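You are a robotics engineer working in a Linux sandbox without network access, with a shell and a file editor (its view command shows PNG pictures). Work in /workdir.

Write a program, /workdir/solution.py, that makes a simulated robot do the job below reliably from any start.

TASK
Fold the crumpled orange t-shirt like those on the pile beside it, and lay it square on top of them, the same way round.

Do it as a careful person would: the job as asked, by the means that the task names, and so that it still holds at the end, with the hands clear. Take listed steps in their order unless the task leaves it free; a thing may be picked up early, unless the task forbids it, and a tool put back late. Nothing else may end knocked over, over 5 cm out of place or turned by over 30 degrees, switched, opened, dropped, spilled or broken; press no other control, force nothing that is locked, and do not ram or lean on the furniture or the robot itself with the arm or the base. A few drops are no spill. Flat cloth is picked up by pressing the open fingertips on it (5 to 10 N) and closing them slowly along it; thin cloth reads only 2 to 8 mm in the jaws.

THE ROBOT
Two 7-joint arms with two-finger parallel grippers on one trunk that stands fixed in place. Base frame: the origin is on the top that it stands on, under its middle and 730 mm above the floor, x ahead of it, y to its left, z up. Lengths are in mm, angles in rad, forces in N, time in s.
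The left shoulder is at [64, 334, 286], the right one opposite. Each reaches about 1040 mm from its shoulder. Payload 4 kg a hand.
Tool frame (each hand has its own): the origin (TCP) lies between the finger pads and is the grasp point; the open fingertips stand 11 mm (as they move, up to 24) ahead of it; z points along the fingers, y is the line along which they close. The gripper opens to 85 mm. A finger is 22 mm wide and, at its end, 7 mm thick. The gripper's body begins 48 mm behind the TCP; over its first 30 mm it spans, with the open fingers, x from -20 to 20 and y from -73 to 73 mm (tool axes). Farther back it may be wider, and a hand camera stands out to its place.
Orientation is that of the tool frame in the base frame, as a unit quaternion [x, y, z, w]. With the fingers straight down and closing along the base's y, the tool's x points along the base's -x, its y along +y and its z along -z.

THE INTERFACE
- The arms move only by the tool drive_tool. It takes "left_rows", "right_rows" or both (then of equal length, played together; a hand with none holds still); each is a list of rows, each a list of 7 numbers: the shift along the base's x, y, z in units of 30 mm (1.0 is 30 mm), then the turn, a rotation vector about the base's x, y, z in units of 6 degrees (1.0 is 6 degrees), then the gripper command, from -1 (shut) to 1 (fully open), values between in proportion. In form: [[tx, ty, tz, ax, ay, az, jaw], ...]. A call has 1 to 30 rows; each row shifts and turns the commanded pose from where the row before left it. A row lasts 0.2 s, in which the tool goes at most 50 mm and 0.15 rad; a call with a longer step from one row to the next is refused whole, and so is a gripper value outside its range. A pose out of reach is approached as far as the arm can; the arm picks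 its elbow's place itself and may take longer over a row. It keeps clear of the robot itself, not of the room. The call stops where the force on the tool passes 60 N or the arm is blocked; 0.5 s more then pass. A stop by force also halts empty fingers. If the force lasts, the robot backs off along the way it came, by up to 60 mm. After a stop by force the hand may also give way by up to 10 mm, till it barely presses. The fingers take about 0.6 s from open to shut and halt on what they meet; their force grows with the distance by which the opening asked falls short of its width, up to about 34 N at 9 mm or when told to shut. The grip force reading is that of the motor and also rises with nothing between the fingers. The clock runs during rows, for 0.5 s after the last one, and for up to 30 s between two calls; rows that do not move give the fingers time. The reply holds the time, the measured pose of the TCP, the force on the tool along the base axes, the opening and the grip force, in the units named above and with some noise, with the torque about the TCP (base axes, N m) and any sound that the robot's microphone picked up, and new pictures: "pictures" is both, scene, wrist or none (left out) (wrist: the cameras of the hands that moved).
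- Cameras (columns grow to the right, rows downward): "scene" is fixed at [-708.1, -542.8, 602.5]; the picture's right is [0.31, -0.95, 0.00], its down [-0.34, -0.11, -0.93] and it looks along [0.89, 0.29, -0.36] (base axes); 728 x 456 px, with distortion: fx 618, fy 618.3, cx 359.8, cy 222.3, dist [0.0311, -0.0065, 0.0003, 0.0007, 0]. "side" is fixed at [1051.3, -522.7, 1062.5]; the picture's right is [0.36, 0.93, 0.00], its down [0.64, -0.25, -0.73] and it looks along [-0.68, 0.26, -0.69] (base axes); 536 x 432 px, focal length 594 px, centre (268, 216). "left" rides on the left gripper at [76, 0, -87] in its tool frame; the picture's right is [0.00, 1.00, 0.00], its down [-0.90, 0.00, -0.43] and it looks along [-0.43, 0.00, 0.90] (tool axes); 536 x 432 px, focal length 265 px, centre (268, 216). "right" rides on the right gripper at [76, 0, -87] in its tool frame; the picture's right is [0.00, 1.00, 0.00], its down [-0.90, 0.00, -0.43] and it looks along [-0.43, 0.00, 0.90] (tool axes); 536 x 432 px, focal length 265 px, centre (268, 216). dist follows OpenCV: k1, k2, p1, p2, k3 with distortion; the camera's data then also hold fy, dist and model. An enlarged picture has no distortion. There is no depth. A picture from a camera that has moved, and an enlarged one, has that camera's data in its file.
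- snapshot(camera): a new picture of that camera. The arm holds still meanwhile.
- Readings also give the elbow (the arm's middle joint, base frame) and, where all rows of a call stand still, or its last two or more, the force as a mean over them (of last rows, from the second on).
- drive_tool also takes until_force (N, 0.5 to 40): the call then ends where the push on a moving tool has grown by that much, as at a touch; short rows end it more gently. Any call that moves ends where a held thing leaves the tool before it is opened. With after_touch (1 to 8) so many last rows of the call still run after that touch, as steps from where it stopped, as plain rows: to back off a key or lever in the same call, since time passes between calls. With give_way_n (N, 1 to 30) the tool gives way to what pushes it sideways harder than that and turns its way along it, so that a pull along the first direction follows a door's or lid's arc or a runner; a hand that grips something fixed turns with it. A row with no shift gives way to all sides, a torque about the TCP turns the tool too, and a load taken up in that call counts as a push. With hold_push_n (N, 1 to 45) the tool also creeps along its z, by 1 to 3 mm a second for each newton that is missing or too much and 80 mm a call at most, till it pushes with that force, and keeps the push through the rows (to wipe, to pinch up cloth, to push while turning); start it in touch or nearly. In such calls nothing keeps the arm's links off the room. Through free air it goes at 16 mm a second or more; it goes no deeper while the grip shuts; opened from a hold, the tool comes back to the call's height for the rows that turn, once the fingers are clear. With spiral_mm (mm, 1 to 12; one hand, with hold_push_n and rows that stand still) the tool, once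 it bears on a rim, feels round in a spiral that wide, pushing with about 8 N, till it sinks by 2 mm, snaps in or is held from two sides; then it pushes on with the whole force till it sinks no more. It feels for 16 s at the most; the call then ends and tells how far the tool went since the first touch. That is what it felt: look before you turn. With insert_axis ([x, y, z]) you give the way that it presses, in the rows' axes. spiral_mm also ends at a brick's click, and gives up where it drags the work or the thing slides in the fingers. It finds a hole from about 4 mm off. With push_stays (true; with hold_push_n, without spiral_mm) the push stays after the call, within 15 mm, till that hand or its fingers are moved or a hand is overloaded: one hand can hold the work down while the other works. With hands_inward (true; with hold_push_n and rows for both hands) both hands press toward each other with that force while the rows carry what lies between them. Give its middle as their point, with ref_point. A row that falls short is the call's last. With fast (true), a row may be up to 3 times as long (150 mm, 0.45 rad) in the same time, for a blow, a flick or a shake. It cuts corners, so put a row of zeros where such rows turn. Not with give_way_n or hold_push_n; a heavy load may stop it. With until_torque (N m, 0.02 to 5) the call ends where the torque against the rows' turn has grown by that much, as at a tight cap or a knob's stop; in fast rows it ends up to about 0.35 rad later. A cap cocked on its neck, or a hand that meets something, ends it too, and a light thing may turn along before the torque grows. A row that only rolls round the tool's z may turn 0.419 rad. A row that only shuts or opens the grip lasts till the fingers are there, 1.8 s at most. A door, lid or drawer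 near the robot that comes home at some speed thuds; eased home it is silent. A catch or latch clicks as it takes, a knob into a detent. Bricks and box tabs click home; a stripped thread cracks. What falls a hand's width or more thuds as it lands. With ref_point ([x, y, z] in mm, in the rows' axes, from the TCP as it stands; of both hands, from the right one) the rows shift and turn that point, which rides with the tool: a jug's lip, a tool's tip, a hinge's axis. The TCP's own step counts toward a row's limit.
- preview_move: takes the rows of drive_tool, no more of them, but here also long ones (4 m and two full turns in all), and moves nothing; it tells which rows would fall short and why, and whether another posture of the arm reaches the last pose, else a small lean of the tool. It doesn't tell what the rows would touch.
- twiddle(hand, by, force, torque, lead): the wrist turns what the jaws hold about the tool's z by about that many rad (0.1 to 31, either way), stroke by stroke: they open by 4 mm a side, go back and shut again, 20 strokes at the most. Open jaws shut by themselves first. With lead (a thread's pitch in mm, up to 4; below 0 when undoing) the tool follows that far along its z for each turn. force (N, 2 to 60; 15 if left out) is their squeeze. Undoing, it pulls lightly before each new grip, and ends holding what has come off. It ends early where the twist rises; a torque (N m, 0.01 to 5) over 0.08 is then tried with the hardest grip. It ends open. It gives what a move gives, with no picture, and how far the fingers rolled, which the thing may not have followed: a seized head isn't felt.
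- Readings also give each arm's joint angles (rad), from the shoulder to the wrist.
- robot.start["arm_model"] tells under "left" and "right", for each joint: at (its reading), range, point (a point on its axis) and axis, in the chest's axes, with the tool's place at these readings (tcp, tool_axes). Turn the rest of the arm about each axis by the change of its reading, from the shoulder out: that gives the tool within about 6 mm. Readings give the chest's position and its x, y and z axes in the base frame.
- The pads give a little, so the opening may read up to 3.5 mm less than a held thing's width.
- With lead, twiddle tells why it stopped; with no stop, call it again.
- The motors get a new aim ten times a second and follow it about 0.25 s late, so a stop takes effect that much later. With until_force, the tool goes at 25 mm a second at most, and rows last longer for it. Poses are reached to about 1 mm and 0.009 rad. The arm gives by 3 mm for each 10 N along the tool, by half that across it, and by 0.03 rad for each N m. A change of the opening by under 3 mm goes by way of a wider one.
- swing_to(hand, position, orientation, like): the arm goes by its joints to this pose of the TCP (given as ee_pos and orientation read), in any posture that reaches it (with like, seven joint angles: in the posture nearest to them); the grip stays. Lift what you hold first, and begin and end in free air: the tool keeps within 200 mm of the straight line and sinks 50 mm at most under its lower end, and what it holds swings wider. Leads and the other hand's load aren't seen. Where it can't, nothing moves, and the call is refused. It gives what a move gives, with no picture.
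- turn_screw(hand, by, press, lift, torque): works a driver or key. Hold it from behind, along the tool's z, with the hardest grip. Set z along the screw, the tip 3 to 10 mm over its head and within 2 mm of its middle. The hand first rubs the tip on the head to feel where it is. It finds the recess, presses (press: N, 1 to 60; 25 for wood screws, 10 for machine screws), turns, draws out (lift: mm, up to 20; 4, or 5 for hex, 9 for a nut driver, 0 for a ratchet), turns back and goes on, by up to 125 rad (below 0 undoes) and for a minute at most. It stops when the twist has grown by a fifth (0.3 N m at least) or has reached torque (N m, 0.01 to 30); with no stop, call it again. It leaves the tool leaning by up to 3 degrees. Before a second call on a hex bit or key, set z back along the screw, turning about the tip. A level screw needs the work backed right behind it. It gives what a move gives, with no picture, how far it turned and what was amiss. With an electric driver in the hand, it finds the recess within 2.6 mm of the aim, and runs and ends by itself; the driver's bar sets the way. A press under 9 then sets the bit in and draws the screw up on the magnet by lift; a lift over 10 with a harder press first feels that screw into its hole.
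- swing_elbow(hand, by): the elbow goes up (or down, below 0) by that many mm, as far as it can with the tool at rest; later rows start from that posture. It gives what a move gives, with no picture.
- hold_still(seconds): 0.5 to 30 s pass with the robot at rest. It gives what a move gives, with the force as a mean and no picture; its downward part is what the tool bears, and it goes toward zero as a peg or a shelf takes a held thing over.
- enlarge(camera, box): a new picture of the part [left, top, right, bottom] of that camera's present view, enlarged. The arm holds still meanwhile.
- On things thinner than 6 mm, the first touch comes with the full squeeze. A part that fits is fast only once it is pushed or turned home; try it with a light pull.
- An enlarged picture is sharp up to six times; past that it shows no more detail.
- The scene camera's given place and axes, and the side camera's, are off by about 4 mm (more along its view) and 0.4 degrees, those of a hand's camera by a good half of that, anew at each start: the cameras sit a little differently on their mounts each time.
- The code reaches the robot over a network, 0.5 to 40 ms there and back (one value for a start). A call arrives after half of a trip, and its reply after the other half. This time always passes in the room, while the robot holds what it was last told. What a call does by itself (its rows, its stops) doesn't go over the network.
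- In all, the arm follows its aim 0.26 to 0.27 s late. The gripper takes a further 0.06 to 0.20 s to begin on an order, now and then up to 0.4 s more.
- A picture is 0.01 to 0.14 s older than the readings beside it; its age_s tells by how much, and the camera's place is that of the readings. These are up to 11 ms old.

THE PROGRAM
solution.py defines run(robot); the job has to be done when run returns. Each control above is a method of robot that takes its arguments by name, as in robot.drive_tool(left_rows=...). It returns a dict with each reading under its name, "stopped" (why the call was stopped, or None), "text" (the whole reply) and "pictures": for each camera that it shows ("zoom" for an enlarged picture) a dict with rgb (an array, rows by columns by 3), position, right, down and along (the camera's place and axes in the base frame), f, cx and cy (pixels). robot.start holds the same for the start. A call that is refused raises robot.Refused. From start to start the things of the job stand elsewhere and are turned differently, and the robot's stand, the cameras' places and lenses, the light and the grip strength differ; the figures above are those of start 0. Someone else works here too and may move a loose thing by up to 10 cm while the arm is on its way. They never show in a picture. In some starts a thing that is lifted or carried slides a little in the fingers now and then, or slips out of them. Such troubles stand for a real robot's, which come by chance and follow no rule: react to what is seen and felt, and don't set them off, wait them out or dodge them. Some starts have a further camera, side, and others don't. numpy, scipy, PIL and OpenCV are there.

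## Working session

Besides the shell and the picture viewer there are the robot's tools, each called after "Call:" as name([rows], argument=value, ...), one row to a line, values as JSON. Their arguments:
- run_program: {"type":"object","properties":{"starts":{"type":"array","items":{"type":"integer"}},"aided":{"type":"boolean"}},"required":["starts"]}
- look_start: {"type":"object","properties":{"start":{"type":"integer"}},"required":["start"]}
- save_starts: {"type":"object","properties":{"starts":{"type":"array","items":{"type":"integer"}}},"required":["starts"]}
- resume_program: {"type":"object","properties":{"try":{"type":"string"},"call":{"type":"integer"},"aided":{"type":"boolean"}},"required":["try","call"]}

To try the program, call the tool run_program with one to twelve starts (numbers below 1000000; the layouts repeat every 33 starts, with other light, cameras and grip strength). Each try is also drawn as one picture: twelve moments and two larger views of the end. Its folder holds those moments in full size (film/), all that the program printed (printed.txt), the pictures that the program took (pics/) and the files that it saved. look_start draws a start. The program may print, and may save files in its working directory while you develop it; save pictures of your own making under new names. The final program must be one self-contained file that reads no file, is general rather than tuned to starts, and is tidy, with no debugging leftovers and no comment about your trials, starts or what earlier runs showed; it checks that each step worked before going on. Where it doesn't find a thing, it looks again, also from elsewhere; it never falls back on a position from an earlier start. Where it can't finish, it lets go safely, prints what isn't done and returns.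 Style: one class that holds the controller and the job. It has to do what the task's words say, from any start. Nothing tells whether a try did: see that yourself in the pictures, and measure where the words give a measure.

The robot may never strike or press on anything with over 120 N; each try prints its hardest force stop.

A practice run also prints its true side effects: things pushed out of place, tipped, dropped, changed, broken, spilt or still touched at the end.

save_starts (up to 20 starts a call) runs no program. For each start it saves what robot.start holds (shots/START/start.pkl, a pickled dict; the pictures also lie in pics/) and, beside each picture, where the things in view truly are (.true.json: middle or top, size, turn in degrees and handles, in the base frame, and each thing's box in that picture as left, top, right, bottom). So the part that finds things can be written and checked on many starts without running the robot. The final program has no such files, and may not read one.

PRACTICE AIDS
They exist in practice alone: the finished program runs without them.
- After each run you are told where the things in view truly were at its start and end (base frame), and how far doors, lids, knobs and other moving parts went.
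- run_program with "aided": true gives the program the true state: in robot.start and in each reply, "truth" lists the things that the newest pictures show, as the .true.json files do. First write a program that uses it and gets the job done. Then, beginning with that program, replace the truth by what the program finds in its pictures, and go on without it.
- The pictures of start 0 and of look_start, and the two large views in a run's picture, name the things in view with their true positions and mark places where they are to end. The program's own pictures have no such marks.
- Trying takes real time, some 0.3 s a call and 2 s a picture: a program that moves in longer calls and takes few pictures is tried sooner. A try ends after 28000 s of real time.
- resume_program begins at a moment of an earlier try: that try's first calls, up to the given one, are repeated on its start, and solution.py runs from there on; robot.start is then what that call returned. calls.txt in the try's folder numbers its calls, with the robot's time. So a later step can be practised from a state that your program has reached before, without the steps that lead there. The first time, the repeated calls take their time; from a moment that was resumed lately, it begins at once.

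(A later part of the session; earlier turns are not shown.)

```bash
cd /workdir; cat src/d_job.py; cat src/dev_log.py; cat dev/e13.py
```

```text
    # ---- gripping ----

    def pinch(self, grips, opening, others=None):
        """Make sure from above that the cloth is still there, press the open fingertips on it, close them slowly and lift."""
        self.look({hand: grip + 70 * UP for hand, grip in grips.items()}, others)
        self.check_unmoved(grips)
        empty, on_pile = list(grips), any(grip[2] > self.pile_top for grip in grips.values())
        for _ in range(3):
            self.jaw.update(dict.fromkeys(empty, opening))
            for height in (55, 35, 12, 0):
                self.step({hand: grip + height * UP for hand, grip in grips.items()})
            if on_pile:
                self.send()
            for share in np.linspace(0, 1, 9):
                self.jaw.update(dict.fromkeys(empty, opening * (1 - share)))
                self.step({hand: grips[hand] - share * UP + 0.005 * np.cos(8 * np.pi * share) * TWIST for hand in empty})
            if on_pile:
                self.send(grips, hold_push_n=8)
            else:
                self.send()
            for share in (0.06, 0.2, 0.5, 1):
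                self.step({hand: grip + share * TEST_LIFT * UP for hand, grip in grips.items()})
            try:
                self.send()
            except RuntimeError:
                self.take_bearings()
                if all(map(self.holds, grips)):
                    raise
            empty, opening = [hand for hand in grips if not self.holds(hand)], opening + 8
            if not empty:
                return
            self.jaw.update(dict.fromkeys(empty, opening))
            self.queue({hand: np.array([self.pose[hand], grip + TEST_LIFT * UP]) for hand, grip in grips.items()})
        self.release(grips)
        self.send()
        raise RuntimeError("the fingers do not get hold of the cloth")

    def holds(self, hand):
        return self.jaw[hand] == 0 and self.reply[hand + "_width"] > 1.2

    def check_hold(self, *hands):
        if not all(map(self.holds, hands)):
            raise RuntimeError("the cloth slipped out of the fingers")

    def release(self, hands, opening=24.0):
        """Open the fingers and draw the hands back along them."""
        self.step()
        self.jaw.update(dict.fromkeys(hands, opening))
        self.step()
        self.step()
        back = {hand: [*-60 * tool_axes(self.pose[hand])[2], 0, 0, 0] for hand in hands}
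        self.queue({hand: np.array([self.pose[hand], self.pose[hand] + back[hand]]) for hand in hands}, 31.0, 0)

    def drape(self, ways, pace, on_pile=False):
        """Carry the cloth to its site, lay it down leg by leg and let it go. A site on the pile moves with the pile."""
        self.queue({hand: way[:TRANSIT + 1] for hand, way in ways.items()}, 65.0, 2)
        self.send(pictures="wrist")
        self.check_hold(*ways)
        self.pictures = [self.sorted_out(hand) for hand in HANDS]
        self.straighten()
        shift = self.follow_pile()
        if on_pile and shift.any():
            self.shift(HANDS, (*shift, 0))
            ways, self.shirt = {hand: way + [*shift, 0, 0, 0, 0] for hand, way in ways.items()}, self.shirt + shift
        for way in ways.values():
            way[:, 2] = np.maximum(way[:, 2], self.pile_top + RELEASE_HEIGHT - 3 * np.maximum(self.off_pile(way[:, :2]) - 25, 0))
        for first in range(TRANSIT, len(ways["left"]) - 1, LEG):
            self.queue({hand: way[first:first + LEG + 1] for hand, way in ways.items()}, pace)
            if len(self.rows["left"]) > 10:
                self.send()
        self.release(HANDS)
        self.send()

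    # ---- looking ----

    def look(self, poses, others=None):
        """Take the open hands to these poses and keep their pictures, with the robot itself masked out."""
        self.jaw.update(dict.fromkeys(poses, 85.0))
        self.travel({**(others or {}), **poses})
        self.send(pictures="wrist")
        self.pictures = [self.sorted_out(hand) for hand in poses]
        self.straighten()
        return self.pictures

    def sorted_out(self, hand):
        picture = dict(self.reply["pictures"][hand])
        other = arm_shape(OTHER[hand], self.pose[OTHER[hand]])[0]
        robot = own_fingers(picture) | hidden(picture, other, ARM_RADII + 5)
        return {**picture, "materials": materials(picture) * ~robot[..., None], "light": tints(picture)[..., 2].copy()}

    def look_at(self, point, **view):
        hand = handier(point)
        return self.look({hand: vantage(hand, point, **view)}, {OTHER[hand]: self.aside(OTHER[hand])})

    def inside(self, points):
        """How far points lie inside the table's edge."""
        return sample(self.table + 1000, self.area, points) - 1000

    def off_pile(self, points):
        return beyond(points, self.pile, PACKET)

    def shirt_map(self, centre, reach, z=6.0):
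        """Cells round a place at height z, the shirt on them, a field (1 on it, -1 off it, 0 unknown) and its print."""
        cells = grid(centre, reach)
        cloth, bare, printed = cloth_map(self.pictures, cells, z)
        if z < self.pile_top:
            for picture, height in itertools.product(self.pictures, np.linspace(z, self.pile_top, 3)):
                eye = np.asarray(picture["position"])
                cloth &= self.off_pile(cells + (eye[:2] - cells) * (height - z) / (eye[2] - z)) > 14
        inside = self.inside(cells)
        cloth = biggest(cloth & (inside > -60))
        field = cloth * 1.0 - (bare & (inside > 0))
        self.known = cells, field, z
        return cells, cloth, field, printed & cloth

    def check_unmoved(self, grips):
        cells, field, z = self.known
        for grip in grips.values():
            near = length(cells - grip[:2]) < 60
            orange, wood, _ = np.any([layers(picture, cells[near][None], z) for picture in self.pictures], 0)[:, 0]
            agreement = (orange * 1.0 - wood) * field[near]
            if (agreement < 0).sum() > 0.3 * max((agreement != 0).sum(), 300):
                raise RuntimeError("the shirt has been moved")

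    def follow_pile(self):
        """Where the last pictures show bare wood in the pile's place, find the pile anew. Tell how far it has gone."""
        cells = grid(self.pile[:2], 300)
        cloth, bare, _ = cloth_map(self.pictures, cells, self.pile_top - 8)
        if bare[np.abs(self.off_pile(cells) + 20) < 10].mean() < 0.12:
            return np.zeros(2)
        frame, _ = fit_outline(cells, cloth * 1.0 - bare, OUTLINE, self.pile[2] + np.array([-0.1, 0, 0.1]))
        shift, self.pile = frame[:2] - self.pile[:2], np.array([*frame[:2], self.pile[2]])
        return shift

    def see_pile(self, place):
        """Look at the print on the pile from two sides, which tells its frame and its height. Tell whether it is there."""
        sightings = []
        for side in (-80, 80):
            picture, = self.look_at(place + side * heading(azimuth(handier(place), place) + np.pi / 2), z=330.0, ahead=60.0)
            cells = grid(place, 260)
            cloth, _, printed = cloth_map([picture], cells, self.pile_top)
            frame, match = find_print(cells, printed)
            off = beyond(cells, frame, PACKET)
            if match < 0.25 or cloth[off < -10].mean() < 0.8 or cloth[np.abs(off - 45) < 15].mean() > 0.5:
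                return False
            sightings.append((picture["position"], [*placed([WORDS], frame)[0], self.pile_top]))
        *words, self.pile_top = crossing(*np.swapaxes(sightings, 0, 1))
        self.pile = np.array([*placed([-WORDS], (*words, frame[2]))[0], frame[2]])
        return True

    def survey(self):
        """Find the table, the pile and the shirt, looking in more directions until all are seen."""
        seen, cells = [], grid((300, 0), 900, 5.0)
        for hand in HANDS:
            self.swing(hand, outlook(hand, -0.45 * np.sign(SHOULDER[hand][1]), 260.0, 0.5, 500.0))
        for turn, radius, lean in ((-0.45, 260.0, 0.5), (0.45, 300.0, 0.6), (1.2, 240.0, 0.3), (-1.55, 160.0, 0.22)):
            seen += self.look({hand: outlook(hand, turn * np.sign(SHOULDER[hand][1]), radius, lean, 500.0) for hand in HANDS})
            self.table = depth_inside(table_map(seen, self.area), 5.0)
            cloth, _, printed = cloth_map(seen, cells, 30.0)
            labels, count = ndimage.label(ndimage.binary_opening(cloth & (self.inside(cells) > -150), iterations=5))
            heaps = sorted((labels == label for label in range(1, count + 1)), key=lambda heap: -heap.sum())[:3]
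            heaps = [heap for heap in heaps if heap.sum() > 500]
            if len(heaps) > 1 and turn != -0.45:
                break
        for heap in sorted(heaps, key=lambda heap: -(printed & heap).sum()):
            if self.see_pile(cells[heap].mean(0)):
                break
        else:
            raise RuntimeError("the pile is not to be seen")
        self.pictures = seen = seen + self.pictures
        cells, cloth, _, _ = self.shirt_map((300, 0), 900, 15.0)
        if cloth.sum() < 1500:
            raise RuntimeError("the shirt is not to be seen")
        self.shirt = cells[cloth].mean(0)
        seen += self.look_at(self.shirt, ahead=60.0)
        self.table = depth_inside(table_map(seen, self.area, self.off_pile(self.area) < 15), 5.0)
        self.plan()

    # ---- planning ----

    def slack(self, poses):
        """The arms' margins, also to the pile and to whatever may stand beside the table."""
        found = [margins(poses)]
        for hand, pose in poses.items() if self.pile is not None else ():
            centres, radii = arm_shape(hand, pose)[0][..., 4:, :], ARM_RADII[4:]
            xy, above = centres[..., :2], centres[..., 2] - radii
            inside = self.inside(xy) - radii
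            found += [np.minimum(np.maximum(inside + 40, above - 220), np.maximum(inside + 130, above - 430)),
                      np.maximum(self.off_pile(xy) - radii, 3 * (above - self.pile_top - 8))]
        return joined(found)

    def strain(self, frames, moment):
        """What it costs the arms to be at this moment in each of the frames; a z of 0 stands for a pinch."""
        poses, costs = {}, 0
        for hand, (across, along, z, turn, tilt) in moment.items():
            xy, tipped = np.moveaxis(placed([(across, along), np.add((across, along), tilt)], frames), 1, 0)
            yaw = facing(hand, xy, frames[:, 2] + turn, 2.6)
            poses[hand] = posed(hand, xy, z, yaw) if z else pinch_pose(hand, xy, yaw)
            costs += (1500 if z else 6000) * length(poses[hand][:, 4:]) ** 2
            costs += lack(xy[:, :1], min(80, self.pile[0] - 200) if z else 80)
            poses[hand][:, 4:] += tipped - xy
        return costs + lack(self.slack(poses), 40)

    def site(self, cloth, overhang, stages, near):
        """The cost and the best frame for a step with these moments, if possible near another frame.

        cloth: the points that the shirt covers, each of which may pass the edge of the free table by its overhang.
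        """
        trunk = trunk_distance(np.dstack([self.area, np.full(self.table.shape, 50)]))
        free = np.minimum.reduce([self.table, np.maximum(self.off_pile(self.area) - 15, -50), trunk]) + 1000

        def best_of(frames):
            room = sample(free, self.area, placed(cloth, frames)) - 1000
            costs = (80 * lack(room + overhang, 0) + 2 * (np.maximum(20 - room, 0) ** 2).sum(-1)) / len(cloth)
            turn = np.abs(wrap(frames[:, 2] - near[2]))
            costs += 400 * turn ** 2 + 20000 * np.maximum(turn - 1.8, 0) ** 2 + 0.004 * length(frames[:, :2] - near[:2]) ** 2
            for moment, count in zip(stages, itertools.chain((4000, 1500), itertools.repeat(700))):
                keep = np.argsort(costs)[:count]
                frames, costs = frames[keep], costs[keep] + self.strain(frames[keep], moment)
            return costs.min(), frames[np.argmin(costs)]

        origins = self.area[::7, ::7][(self.table[::7, ::7] > -10) & (self.area[::7, ::7, 0] > 40) & (length(self.area[::7, ::7]) < 750)]
        cost, frame = best_of(np.array([(*xy, angle) for xy in origins for angle in np.arange(-np.pi, np.pi, 0.2)]))
        for step in (12.0, 4.0):
            cost, frame = best_of(frame + np.array(list(itertools.product(range(-3, 4), repeat=3))) * step * [1, 1, 0.005])
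        return cost, frame

    def plan(self):
        """Choose where on the table each step takes place, from the last one back to the first."""
        def last_cost(option):
            return sum(self.strain(self.pile[None], moment)[0] for moment in moments(*option, SIDE_STEPS[[0, 1, -1]] + self.pile_top * np.array([0, 1, 0])))

        pinch = [(0, 0, 0)]
        lasts = sorted(itertools.product(ORDERS, map(side_holds, SIDES)), key=last_cost)[:2]
        cloth = covering(HALVED)
        overhang = 0.6 * np.maximum(np.abs(cloth[:, 0]) - 135, 0) - 15
        for hands in ORDERS:
            stages = moments(hands, SHOULDER_HOLDS, HALVING_STEPS[[-1, 2, 0]], np.pi / 2)
            sites = [self.site(cloth, overhang, moments(*last, pinch) + stages, self.pile) for last in lasts]
            self.halvings[hands] = min(((cost + last_cost(last), frame) for (cost, frame), last in zip(sites, lasts)), key=lambda site: site[0])

        cloth = covering(np.vstack([(175, -290), (250, -9), SHOULDERS[1:]]))
        overhang = np.minimum(60, 0.7 * length(cloth - np.clip(cloth, SHOULDER_HOLDS[1], SHOULDER_HOLDS[0])) - 45)
        trail, level = covering(np.array([(0, -10), (70, 50), (80, 300), (0, 380), (-80, 300), (-70, 50)], float)), (0, 0)
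        for hem, top in ORDERS:
            sites = []
            for hands, (later, halving) in self.halvings.items():
                stages = moments(hands, SHOULDER_HOLDS, pinch, np.pi / 2) + moments((hem, top), DIAGONAL_HOLDS, DIAGONAL_STEPS[::-1])
                cost, frame = self.site(cloth, overhang, stages, halving)
                sites.append((later + cost, frame))
            cost, diagonal = min(sites, key=lambda site: site[0])
            ends = placed(DIAGONAL_HOLDS, diagonal)
            stages = [{hem: (-25, 50, 0, 0, level), top: (*TRAIL_END, 0, level)}, {hem: (25, 50, 0, 0, level)}, {top: (*TRAIL_START, 0, level)}]
            more, frame = self.site(trail, 0.15 * trail[:, 1] - 40, stages, np.array([*ends[0], bearing(ends[1] - ends[0])]))
            self.openings[top] = cost + more, frame, diagonal

    def smoothed(self, ways):
        """The ways of a carry, with the hands' lean and the course of the transit eased."""
        steps = np.arange(len(ways["left"]))
        leans = np.eye(12).reshape(12, 2, 1, 6)[[4, 5, 10, 11]] * NUDGE * np.ones((len(steps), 1))
        shifts = np.eye(2, 6)[:, None, None] * np.sin(np.pi * np.minimum(steps / TRANSIT, 1))[:, None] * np.ones((2, 1, 1))
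        return eased(ways, np.concatenate([leans, shifts]), lambda tried: lack(self.slack(tried), 30), np.arange(0.5, 6))

    def carry_cost(self, ways):
        return lack(self.slack(ways), 30).mean() + sum(500 * (way[:, 4:] ** 2).mean() + 20 * ((way[:, 3] - azimuth(hand, way)) ** 2).mean()
< truncated lines 266-297 >
..., {OTHER[top]: self.aside(OTHER[top])})

    def put_down(self, hand):
        """Lay what one hand holds along the trail's site and let go, so that its lowest corner can be taken next."""
        here, (far, middle, near) = self.pose[hand][:3], placed([(0, 330), (0, 200), (0, 70)], self.openings[hand][1])
        self.travel({OTHER[hand]: self.aside(OTHER[hand])})
        self.follow(hand, [[*here[:2], max(here[2], 300)], [*far, 360], [*near, 60]], posed(hand, near, 60)[3])
        self.release([hand], 40.0)
        self.shirt, self.corner = middle, far
        self.send()

    def spread(self, top):
        """Let the shirt hang from one hand, trail it, take its lowest corner too and lay it down stretched between both."""
        hem, (_, trail, diagonal), yaw = OTHER[top], self.openings[top], self.trail_yaw(top)
        here, (start, end) = self.pose[top][:3], placed([TRAIL_START[:2], TRAIL_END[:2]], trail)
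        centre = self.shirt if here[2] < 150 else here[:2]
        self.follow(top, [[*blend(here[:2], centre, 0.6), max(220, here[2])], [*blend(centre, start, 0.4), max(480, here[2])],
                          [*start, TRAIL_START[2]]], yaw, 80.0, 2)
        self.shirt = start
        self.send()
        self.check_hold(top)
        self.step()
        self.follow(top, [[*end, TRAIL_END[2]]], yaw)
        self.look({hem: vantage(hem, placed([(0, 60)], trail)[0], 280.0, 70.0)})
        self.check_hold(top)

        cells, cloth, _, _ = self.shirt_map(placed([(0, 100)], trail)[0], 260)
        points = cells[cloth]
        along = local(points, trail)[:, 1]
        if (along < 170).sum() < 100:
            self.put_down(top)
            return
        hold, outward = tip_hold(points[along < along.min() + 150], points[np.argmin(along)], 32.0)
        keys = bar_keys(diagonal, DIAGONAL_HOLDS, DIAGONAL_STEPS, 34 + 0.85 * max(along.min() - 45, 0))
        angle, ends = keys[0][3], placed(DIAGONAL_HOLDS, diagonal)
        turn = wrap(angle - outward - np.pi)
        hem_yaw = grip_yaw(hem, hold, outward, ends[0], turn)
        self.pinch({hem: pinch_pose(hem, hold, hem_yaw)}, 38.0)
        turns = {hem: hem_yaw + turn - angle, top: yaw - TRAIL_TWIST - angle + wrap(angle - trail[2])}
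        self.shirt, self.corner = diagonal[:2], ends[0]
        self.drape(self.smoothed(bar_ways({hem: self.pose[hem], top: self.pose[top]}, keys[:1], keys[1:], turns)), 48.0)

    def refold(self, options, steps, level, turn, opening):
        """Pinch two holds with the hands turned so far from their line, lift the shirt and lay it down by the steps.

        options: the hands, the places where they pinch, which holds of the shirt those are, the frame to lay it in, its cost.
        """
        tries = []
        for (hands, places, holds, frame, cost), flips in itertools.product(options, itertools.product((0, np.pi), repeat=2)):
            keys, angle = bar_keys(frame, holds, steps, 5.0), bearing(places[1] - places[0])
            grips = {hand: pinch_pose(hand, place, facing(hand, place, angle + flip + turn, np.pi), level)
                     for hand, place, flip in zip(hands, places, flips)}
            rise = [*blend(places.mean(0), self.shirt, 0.6), keys[0][2] - 20, angle, keys[0][4], 0]
            ways = bar_ways({hand: grip + TEST_LIFT * UP for hand, grip in grips.items()}, [rise, keys[0]], keys[1:])
            tries.append((0.05 * self.carry_cost(ways) + 0.2 * (cost + lack(self.slack(grips), 25)), ways, grips, frame))
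        tries = [(cost, self.smoothed(ways), grips, frame) for cost, ways, grips, frame in sorted(tries, key=lambda tried: tried[0])[:3]]
        _, ways, grips, frame = min(tries, key=lambda tried: tried[0] + self.carry_cost(tried[1]))
        self.pinch(grips, opening)
        self.shirt, self.corner = frame[:2], None
        self.drape(ways, 30.0, self.off_pile(self.shirt) < 0)

    def halve(self, frame):
        """Lift the shirt by its shoulders and lay it to and fro, so that its lower half ends under its chest."""
        places = placed(SHOULDER_HOLDS, frame)
        options = [(hands, places, SHOULDER_HOLDS, site, cost) for hands, (cost, site) in self.halvings.items()]
        self.refold(options, HALVING_STEPS, 0.0, np.pi / 2, 38.0)

    def lay_on_pile(self, frame, level):
        """Lift the halved shirt by one side's fold and lay it to and fro on the pile, so that both sides end underneath.

        Where it lies on the pile already, it is taken farther in, to keep the fingers off the pile's edge.
        """
        inset = 20.0 * bool(level)
        fold, collar = np.mean([extent(self.halved, across) for across in (-60, 60)], 0)
        goal = np.array([*placed([(0, 4 - (fold + collar) / 2)], self.pile)[0], self.pile[2]])
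        options = []
        for hands, side in itertools.product(ORDERS, SIDES):
            holds = SIDE_HOLDS + [(-inset, extent(self.halved, side * 90)[0] + PACKET[1] + inset / 2), (-inset, 0)]
            options.append((hands, placed(side_holds(side, holds), frame), side_holds(side, holds), goal, 0))
        steps = SIDE_STEPS + (0, self.pile_top, 0) + np.outer([1, 0.7, 0.3, 0, 0], (inset, -inset, 0))
        self.refold(options, steps, level, 0.0, 44.0)
        self.lays += 1

    def lies_square(self, frame, points):
        """Whether the packet is square on the pile; each new try is judged a little more leniently."""
        errors = self.off_pile(points).max() / 30, abs(local(frame[:2], self.pile)[0]) / 20, abs(wrap(frame[2] - self.pile[2])) / 0.11
        return max(errors) < 0.8 + 0.2 * self.lays

    def advance(self):
        """See how the shirt lies and take the step that comes next. Tell whether the job is done."""
        for hand in filter(self.holds, HANDS):
            self.spread(hand)
            return False
        if not self.openings:
            self.survey()
        else:
            self.look_at(self.shirt, **({"z": 330.0, "ahead": 60.0} if self.off_pile(self.shirt) < 0 else {}))
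        level = self.pile_top + 12 if self.off_pile(self.shirt) < 0 else 0.0
        cells, cloth, field, printed = self.shirt_map(self.shirt, 380, level + 6)
        if cloth.sum() < 1500:
            self.openings = {}
            raise RuntimeError("the shirt is not where it was")
        self.shirt = cells[cloth].mean(0)
        frame, match = find_print(cells, printed)
        points = local(cells[cloth], frame)
        if match > 0.25 and level and self.halved is not None and self.off_pile(cells[cloth]).max() < 70:
            if self.lies_square(frame, cells[cloth]):
                return True
            self.lay_on_pile(frame, level)
        elif match > 0.25 and not level and is_halved(points):
            self.halved = points
            self.lay_on_pile(frame, level)
        else:
            self.halved = None
            frame, score = fit_outline(cells, field, SHOULDERS, TURNS)
            if not level and score > 0.66 and (length(cells[printed] - frame[:2]) < 130).sum() > 80:
                self.halve(frame)
            else:
                self.pick_up(cells, cloth, field)
        return False

    def recover(self, keep):
        """After a step has failed, leave the shirt in one hand at most, or put it down, and take the free hands aside."""
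        self.call("hold_still", seconds=0.5)
        self.take_bearings()
        keepers = sorted(filter(self.holds, HANDS), key=lambda hand: self.openings[hand][0])[:1]
        for hand in sorted(HANDS, key=lambda hand: (hand in keepers, -self.pose[hand][2])):
            if hand in keepers and keep:
                break
            try:
                if hand in keepers:
                    self.put_down(hand)
                self.release([hand], 40.0)
                self.travel({hand: self.aside(hand)})
                self.send()
            except (RuntimeError, self.robot.Refused):
                self.take_bearings()
                self.call("drive_tool", **{hand + "_rows": [[0, 0, 0, 0, 0, 0, 0]]})
                self.take_bearings()
                self.swing(hand, self.aside(hand))
        self.straighten()

    def run(self):
        failed = False
        for _ in range(STEPS):
            try:
                if self.advance():
                    return
                failed = False
            except (RuntimeError, ValueError, self.robot.Refused) as trouble:
                print("Going on from a new look:", trouble)
                self.recover(keep=not failed)
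                failed = True
        self.recover(keep=False)
        print("Not done: the shirt does not lie folded and square on the pile.")


STEPS = 14


import time as _time, sys as _sys, traceback as _tb
_LOG = []


def note(*a):
    with np.printoptions(precision=2, suppress=True, linewidth=220):
        print(*a, file=_LOG[0], flush=True)


def _logged(name):
    f = globals()[name]

    def g(*a, **k):
        r = f(*a, **k); note('  >', name, r); return r
    globals()[name] = g


for _n in ('find_print', 'fit_outline', 'tip_hold', 'crossing'): _logged(_n)


class DevMixin:
    def __init__(self, robot):
        self._t0 = _time.time(); self._n = 0; _LOG[:] = [open('log.txt', 'w')]; self.stage = 'start'; self._cpu = _time.process_time()
        super().__init__(robot)

    def call(self, name, **k):
        cpu = _time.process_time() - self._cpu
        try: r = super().call(name, **k)
        except Exception as e: note('REFUSED', name, e); raise
        self._n += 1
        if name in ('snapshot', 'enlarge'):
            note(f'#{self._n} {name} {k}')
        else:
            n = len(k.get('left_rows', k.get('right_rows', [])))
            note(f"#{self._n} [{_time.time()-self._t0:.0f} t={r.get('t')} cpu {cpu:.1f}] {name} n={n}", {a: b for a, b in k.items() if 'rows' not in a and name == 'drive_tool'})
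            for h in HANDS:
                if h + '_ee_pos' in r:
                    m = self.measured(h)
                    note(f"     {h[0]} {m[:3].round()} {m[3:].round(2)} err {(m-self.pose[h])[:3].round(1)} {np.degrees((rotation(m)*rotation(self.pose[h]).inv()).magnitude()):.1f} F{r[h+'_wrist_force']} w{r[h+'_width']} g{r[h+'_grasp_force']} q{np.round(r[h+'_joint angles'],2)} E{length(arm_shape(h, m)[0][1] - r[h+'_elbow']):.0f}")
            for l in r['text'].split('\n'):
                if not l.startswith(('t:', 'left_', 'right_', 'chest', 'left joints', 'right joints')) and l: note('     !', l[:300])
        for t in r.get('truth', []):
            if 'crew' in t['name']:
                self.truth = t; note('     TRUTH', {a: b for a, b in t.items() if a not in ('name', 'box')})
            elif t['centre'][2] > 45: self.true_pile = t
        self._cpu = _time.process_time()
        return r

    def true_points(self, frame):
        if not hasattr(self, 'truth'): return ''
        return 'abcdn ' + str(local(np.array(self.truth['own_corners'] + [self.truth['neck']], float)[:, :2], frame).round().tolist())

    def shot(self, tag, cams=False):
        note('SHOT', tag, self._n)
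        if cams:
            for cam in ('scene', 'side'):
                if cam in self.robot.start['pictures']: self.call('snapshot', camera=cam)

    def shirt_map(self, centre, reach, z=6.0):
        r = super().shirt_map(centre, reach, z); who = _sys._getframe(1).f_code.co_name
        if who != 'survey':
            self.shot('trail' if who == 'spread' else 'after ' + self.stage, who == 'advance' and self.stage in ('halve', 'lay_on_pile'))
            f, m = find_print(r[0], r[3])
            if m > .2:
                p = local(r[0][r[1]], f)
                note('  extents', [np.round(extent(p, x)).tolist() for x in (-150, -90, 0, 90, 150)], 'widths', [np.round(extent(p[:, ::-1], x)).tolist() for x in (-100, -40, 20, 70)], self.true_points(f))
                if z > 40: note('  END print', local(f[:2], self.pile).round(), round(wrap(f[2] - self.pile[2]), 2), 'out', self.off_pile(r[0][r[1]]).max().round(), self.true_points(self.pile))
        return r

    def check_unmoved(self, grips):
        self.shot('hover ' + self.stage); super().check_unmoved(grips)

    def plan(self):
        t = _time.process_time(); super().plan()
        note('pile', self.pile, round(self.pile_top, 1), getattr(self, 'true_pile', None)); note('plans', round(_time.process_time() - t, 1), self.halvings, self.openings)

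    def follow_pile(self):
        self.shot('hang ' + self.stage); cells = grid(self.pile[:2], 300); cloth, bare, _ = cloth_map(self.pictures, cells, self.pile_top - 8); band = np.abs(self.off_pile(cells) + 20) < 10
        if self.stage == 'lay_on_pile':
            f, m = fit_outline(cells, cloth * 1.0 - bare, OUTLINE, self.pile[2] + np.array([-0.1, 0, 0.1])); note('  pile fit', f - self.pile)
        r = super().follow_pile(); note('  pile band', bare[band].mean().round(3), cloth[band].mean().round(2), r); return r

    def drape(self, ways, *a):
        s = self.slack(ways); note("  drape", list(ways), [w[-1, [0, 1, 3]].round(1).tolist() for w in ways.values()], 'least margin', s.min().round(), 'at', np.unravel_index(s.argmin(), s.shape), 'lean', max(length(w[:, 4:]).max() for w in ways.values()).round(2))
        super().drape(ways, *a)

    def advance(self):
        try: return super().advance()
        except (RuntimeError, self.robot.Refused) as e:
            note('TROUBLE', e); self.troubles = getattr(self, 'troubles', 0) + 1; self.shot('trouble', True); raise


def _staged(name):
    def g(self, *a, **k):
        self.stage = name; note('STAGE', name, [x for x in a if np.size(x) < 4]); self.stages = getattr(self, 'stages', []) + [name]
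        return getattr(ShirtFolder, name)(self, *a, **k)
    setattr(DevMixin, name, g)


for _n in ('put_down', 'pick_up', 'spread', 'halve', 'lay_on_pile'): _staged(_n)


def _smoothed(self, ways):
    r = ShirtFolder.smoothed(self, ways); s = self.slack(r)
    note('    option', list(ways), [w[0, [0, 1, 3]].round(1).tolist() for w in r.values()], '->', [w[-1, [0, 1, 3]].round(1).tolist() for w in r.values()], round(self.carry_cost(ways)), round(self.carry_cost(r)), s.min().round(), list(map(int, np.unravel_index(s.argmin(), s.shape))))
    return r


DevMixin.smoothed = _smoothed


class Dev(DevMixin, ShirtFolder):
    def go(self):
        global STEPS
        STEPS = 8
        try: self.run()
        except KeyboardInterrupt: pass
        except Exception as e: note(_tb.format_exc()); print('ENDED', repr(e)[:150])
        print(getattr(self, 'stages', None))

    def lies_square(self, frame, points):
        note('  square', super().lies_square(frame, points))
        return self.lays > 1

    def advance(self):
        if _time.time() - self._t0 > 2100 and self.stage != 'lay_on_pile': raise KeyboardInterrupt
        return super().advance()

    def pick_up(self, *a):
        if 'lay_on_pile' in getattr(self, 'stages', []): raise KeyboardInterrupt
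        DevMixin.pick_up(self, *a)


def run(robot):
    Dev(robot).go()
```

```bash
cd /workdir; sed -n 262,302p src/d_job.py; ls dev runs | head -150; cat dev/ri.py dev/ed.py
```

```text
        return eased(ways, np.concatenate([leans, shifts]), lambda tried: lack(self.slack(tried), 30), np.arange(0.5, 6))

    def carry_cost(self, ways):
        return lack(self.slack(ways), 30).mean() + sum(500 * (way[:, 4:] ** 2).mean() + 20 * ((way[:, 3] - azimuth(hand, way)) ** 2).mean()
                                                       for hand, way in ways.items())

    # ---- the job ----

    def trail_yaw(self, top):
        """The yaw with which a hand lays the trail; it is undone by TRAIL_TWIST on the way to the diagonal."""
        _, trail, diagonal = self.openings[top]
        hem, tip = placed(DIAGONAL_HOLDS, diagonal)
        return grip_yaw(top, trail[:2], trail[2] + TRAIL_TWIST, tip, wrap(bearing(tip - hem) - trail[2]) - TRAIL_TWIST)

    def pick_up(self, cells, cloth, field):
        """Take the shirt by a sleeve that lies flat, else by a corner that is known, else by the tip that sticks out most."""
        points, level = cells[cloth & (self.off_pile(cells) > 30)], 0.0
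        fits = [(*fit_outline(cells, field, side_holds(side, SLEEVE), TURNS), side) for side in SIDES]
        frame, score, side = max(fits, key=lambda fit: fit[1])
        if score > 0.76:
            self.corner = placed(SLEEVE[3:4] * (side, 1), frame)[0]
        if len(points) < 200:
            hold, outward, level = self.pile[:2], self.pile[2], self.pile_top + 12
        else:
            away = length(points - self.shirt) + 3 * np.minimum(self.inside(points) - 10, 0)
            if self.corner is not None:
                away -= 3 * np.maximum(length(points - self.corner) - 40, 0)
            hold, outward = tip_hold(cells[cloth], points[np.argmax(away)], 16.0)

        def grip(hand):
            yaw = outward + self.trail_yaw(hand) - self.openings[hand][1][2] - TRAIL_TWIST
            return pinch_pose(hand, hold, azimuth(hand, hold) + np.clip(wrap(yaw - azimuth(hand, hold)), -2.75, 2.75), level)

        top = min(HANDS, key=lambda hand: self.openings[hand][0] + 10 * lack(self.slack({hand: grip(hand)}), 25) + 6000 * length(grip(hand)[4:]) ** 2)
        self.corner = None
        self.pinch({top: grip(top)}, 40.0, {OTHER[top]: self.aside(OTHER[top])})

    def put_down(self, hand):
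        """Lay what one hand holds along the trail's site and let go, so that its lowest corner can be taken next."""
        here, (far, middle, near) = self.pose[hand][:3], placed([(0, 330), (0, 200), (0, 70)], self.openings[hand][1])
        self.travel({OTHER[hand]: self.aside(OTHER[hand])})
dev:
e1.py
e10.py
e11.py
e12.py
e13.py
e2.py
e3.py
e4.py
e5.py
e6.py
e7.py
e8.py
e9.py
ed.py
geo.py
hv.py
lay.py
lg.py
lib0.py
m.py
mock.py
mont.py
mos.py
o.png
o1.png
o2.png
pin.py
pl.py
pole.py
q.py
raw.py
render.py
ri.py
rm.py
sc.py
scene0.png
scene1.png
scene2.png
sh.py
side0.png
side1.png
side2.png
sol007.py
sol010.py
st.py
t1.py
t10.py
t11.py
t2.py
t3.py
t4.py
t5.py
t6.py
t7.py
t8.py
t9.py
tr.py
v1.py
vis.py
wt.py

runs:
003_start11
004_start10
004_start12
004_start4
004_start8
004_start9
005_start0
005_start1
005_start11
005_start13
005_start15
005_start17
005_start2
005_start23
005_start24
005_start3
005_start4
005_start7
006_start10
006_start12
006_start14
006_start16
006_start20
006_start28
006_start31
006_start32
006_start4
006_start5
006_start8
006_start9
007_start10
007_start12
007_start14
007_start16
007_start20
007_start28
007_start31
007_start32
007_start4
007_start5
007_start8
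007_start9
008_start4
009_start5
010_start10
010_start12
010_start14
010_start16
010_start20
010_start28
010_start31
010_start32
010_start4
010_start5
010_start8
010_start9
011_start10
011_start12
011_start14
011_start16
011_start20
011_start28
011_start31
011_start32
011_start4
011_start5
011_start8
011_start9
012_start37
012_start38
012_start41
012_start42
012_start43
012_start45
012_start47
012_start49
012_start53
012_start61
012_start64
012_start65
013_start10
013_start12
013_start14
013_start16
013_start20
013_start22
013_start28
"""Mock runs in which the cloth is put into its ideal state after each drape; draws the plans."""
import sys,os,time,importlib.util
sys.path.insert(0,'/workdir/dev')
import mock, numpy as np, cv2
from render import render
spec=importlib.util.spec_from_file_location('S','/workdir/solution.py'); S=importlib.util.module_from_spec(spec); spec.loader.exec_module(S)
log=[]
def put(self,r,frame,kind,side=1):
    c=r.c; p=c.uv+(0,98); z=np.full(len(p),3.); air=np.zeros(len(p))
    if kind>=1:
        low=p[:,1]<-130; p[low,1]=-260-p[low,1]; p[:,0]=np.clip(p[:,0],-215,215); air[~low]=2
    if kind==2:
        out=np.abs(p[:,0])>107; p[out,0]=np.sign(p[out,0])*214-p[out,0]; air[out]=-2; z+=66
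    if kind==0:
        h=S.DIAGONAL_HOLDS; n=S.heading(S.bearing(h[1]-h[0])+np.pi/2); d=(p-h[0])@n; p[d>0]-=2*d[d>0,None]*n; air[d<=0]=2*side; p[:,0]*=side
    c.x=np.column_stack([S.placed(p,frame),z]); c.v*=0; c.air=air; c.calm=999; c.pins={}
base=S.ShirtFolder.drape
def drape(self,ways,*pace):
    s=self.slack(ways); loc=sys._getframe(1).f_locals; f=sys._getframe(1)
    while f.f_code.co_name not in ('spread','refold'): f=f.f_back
    frame=f.f_locals['diagonal'] if f.f_code.co_name=='spread' else f.f_locals['frame']; kind=0 if f.f_code.co_name=='spread' else 1 if self.stage=='halve' else 2
    log.append((kind,(frame,f.f_locals.get('side',1)),ways,round(s.min()),tuple(map(int,np.unravel_index(s.argmin(),s.shape))),float(round(max(S.length(w[:,4:]).max() for w in ways.values()),2)),round(min(S.length(w[:,:2]-S.SHOULDER[h][:2]).min() for h,w in ways.items()))))
    base(self,ways,*pace); put(self,self.robot,frame,kind,f.f_locals.get('side',1))
S.ShirtFolder.drape=drape
tiles=[]
for s in map(int,sys.argv[1:]):
    d=f'/tmp/mock/{s}'; os.makedirs(d,exist_ok=True); os.chdir(d); t=time.time(); log.clear()
    r=mock.Robot(s,S,render); S.run(r); w={}
    for e in r.worst:
        k=(e[0],e[2]); w[k]=min(w.get(k,0),e[3]) if e[1]!='table' else 'table'
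    print(f'start {s}: t={r.t:.0f} awake={r.awake_t:.0f} calls={r.ncall} wall={time.time()-t:.0f}',w,[l[3:] for l in log],flush=True)
    px=lambda q:(np.stack([750-q[...,1],950-q[...,0]],-1)/3.6).astype(np.int32)
    im=np.full((360,400,3),60,np.uint8); cv2.fillPoly(im,[px(r.table)],(120,165,200))
    cv2.fillPoly(im,[px(r.pile+np.array([(122,107),(122,-107),(-122,-107),(-122,107)])@mock.R2(r.pile_yaw).T)],(30,60,150))
    for c in ((60,330),(60,-330),(0,0)): cv2.circle(im,tuple(map(int,px(np.array(c,float)))),13,(230,230,230),-1)
    for kind,(frame,side),ways,*_ in log[:3]:
        col=[(255,0,0),(0,130,0),(0,0,255)][kind]
        poly=[np.vstack([(167,-367),(172,-92),(216,-103),(270,-9),S.SHOULDERS,(-270,-9)]),S.HALVED,S.PACKET*np.array([(1,1),(1,-1),(-1,-1),(-1,1)])][kind]
        cv2.polylines(im,[px(S.placed(poly*(side,1),frame))],True,col,2)
        for h,way in ways.items():
            cv2.polylines(im,[px(way)],False,col,1); cv2.putText(im,h[0].upper(),tuple(map(int,px(way[-1]))),0,.45,(255,255,255),1); cv2.circle(im,tuple(map(int,px(way[0]))),3,col,-1)
    cv2.putText(im,str(s),(4,18),0,.6,(0,255,0),2); tiles.append(im)
while len(tiles)%4: tiles.append(0*tiles[0])
cv2.imwrite('/workdir/dev/o.png',np.vstack([np.hstack(tiles[i:i+4]) for i in range(0,len(tiles),4)]))
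import glob
def sub(a, b, files=None):
    """Replace a by b in the one source file that has it."""
    hits=[p for p in (files or sorted(glob.glob('/workdir/src/*.py'))) if a in open(p).read()]
    assert len(hits)==1, (hits,a)
    s=open(hits[0]).read(); assert s.count(a)==1,(s.count(a),a); open(hits[0],'w').write(s.replace(a,b))
```

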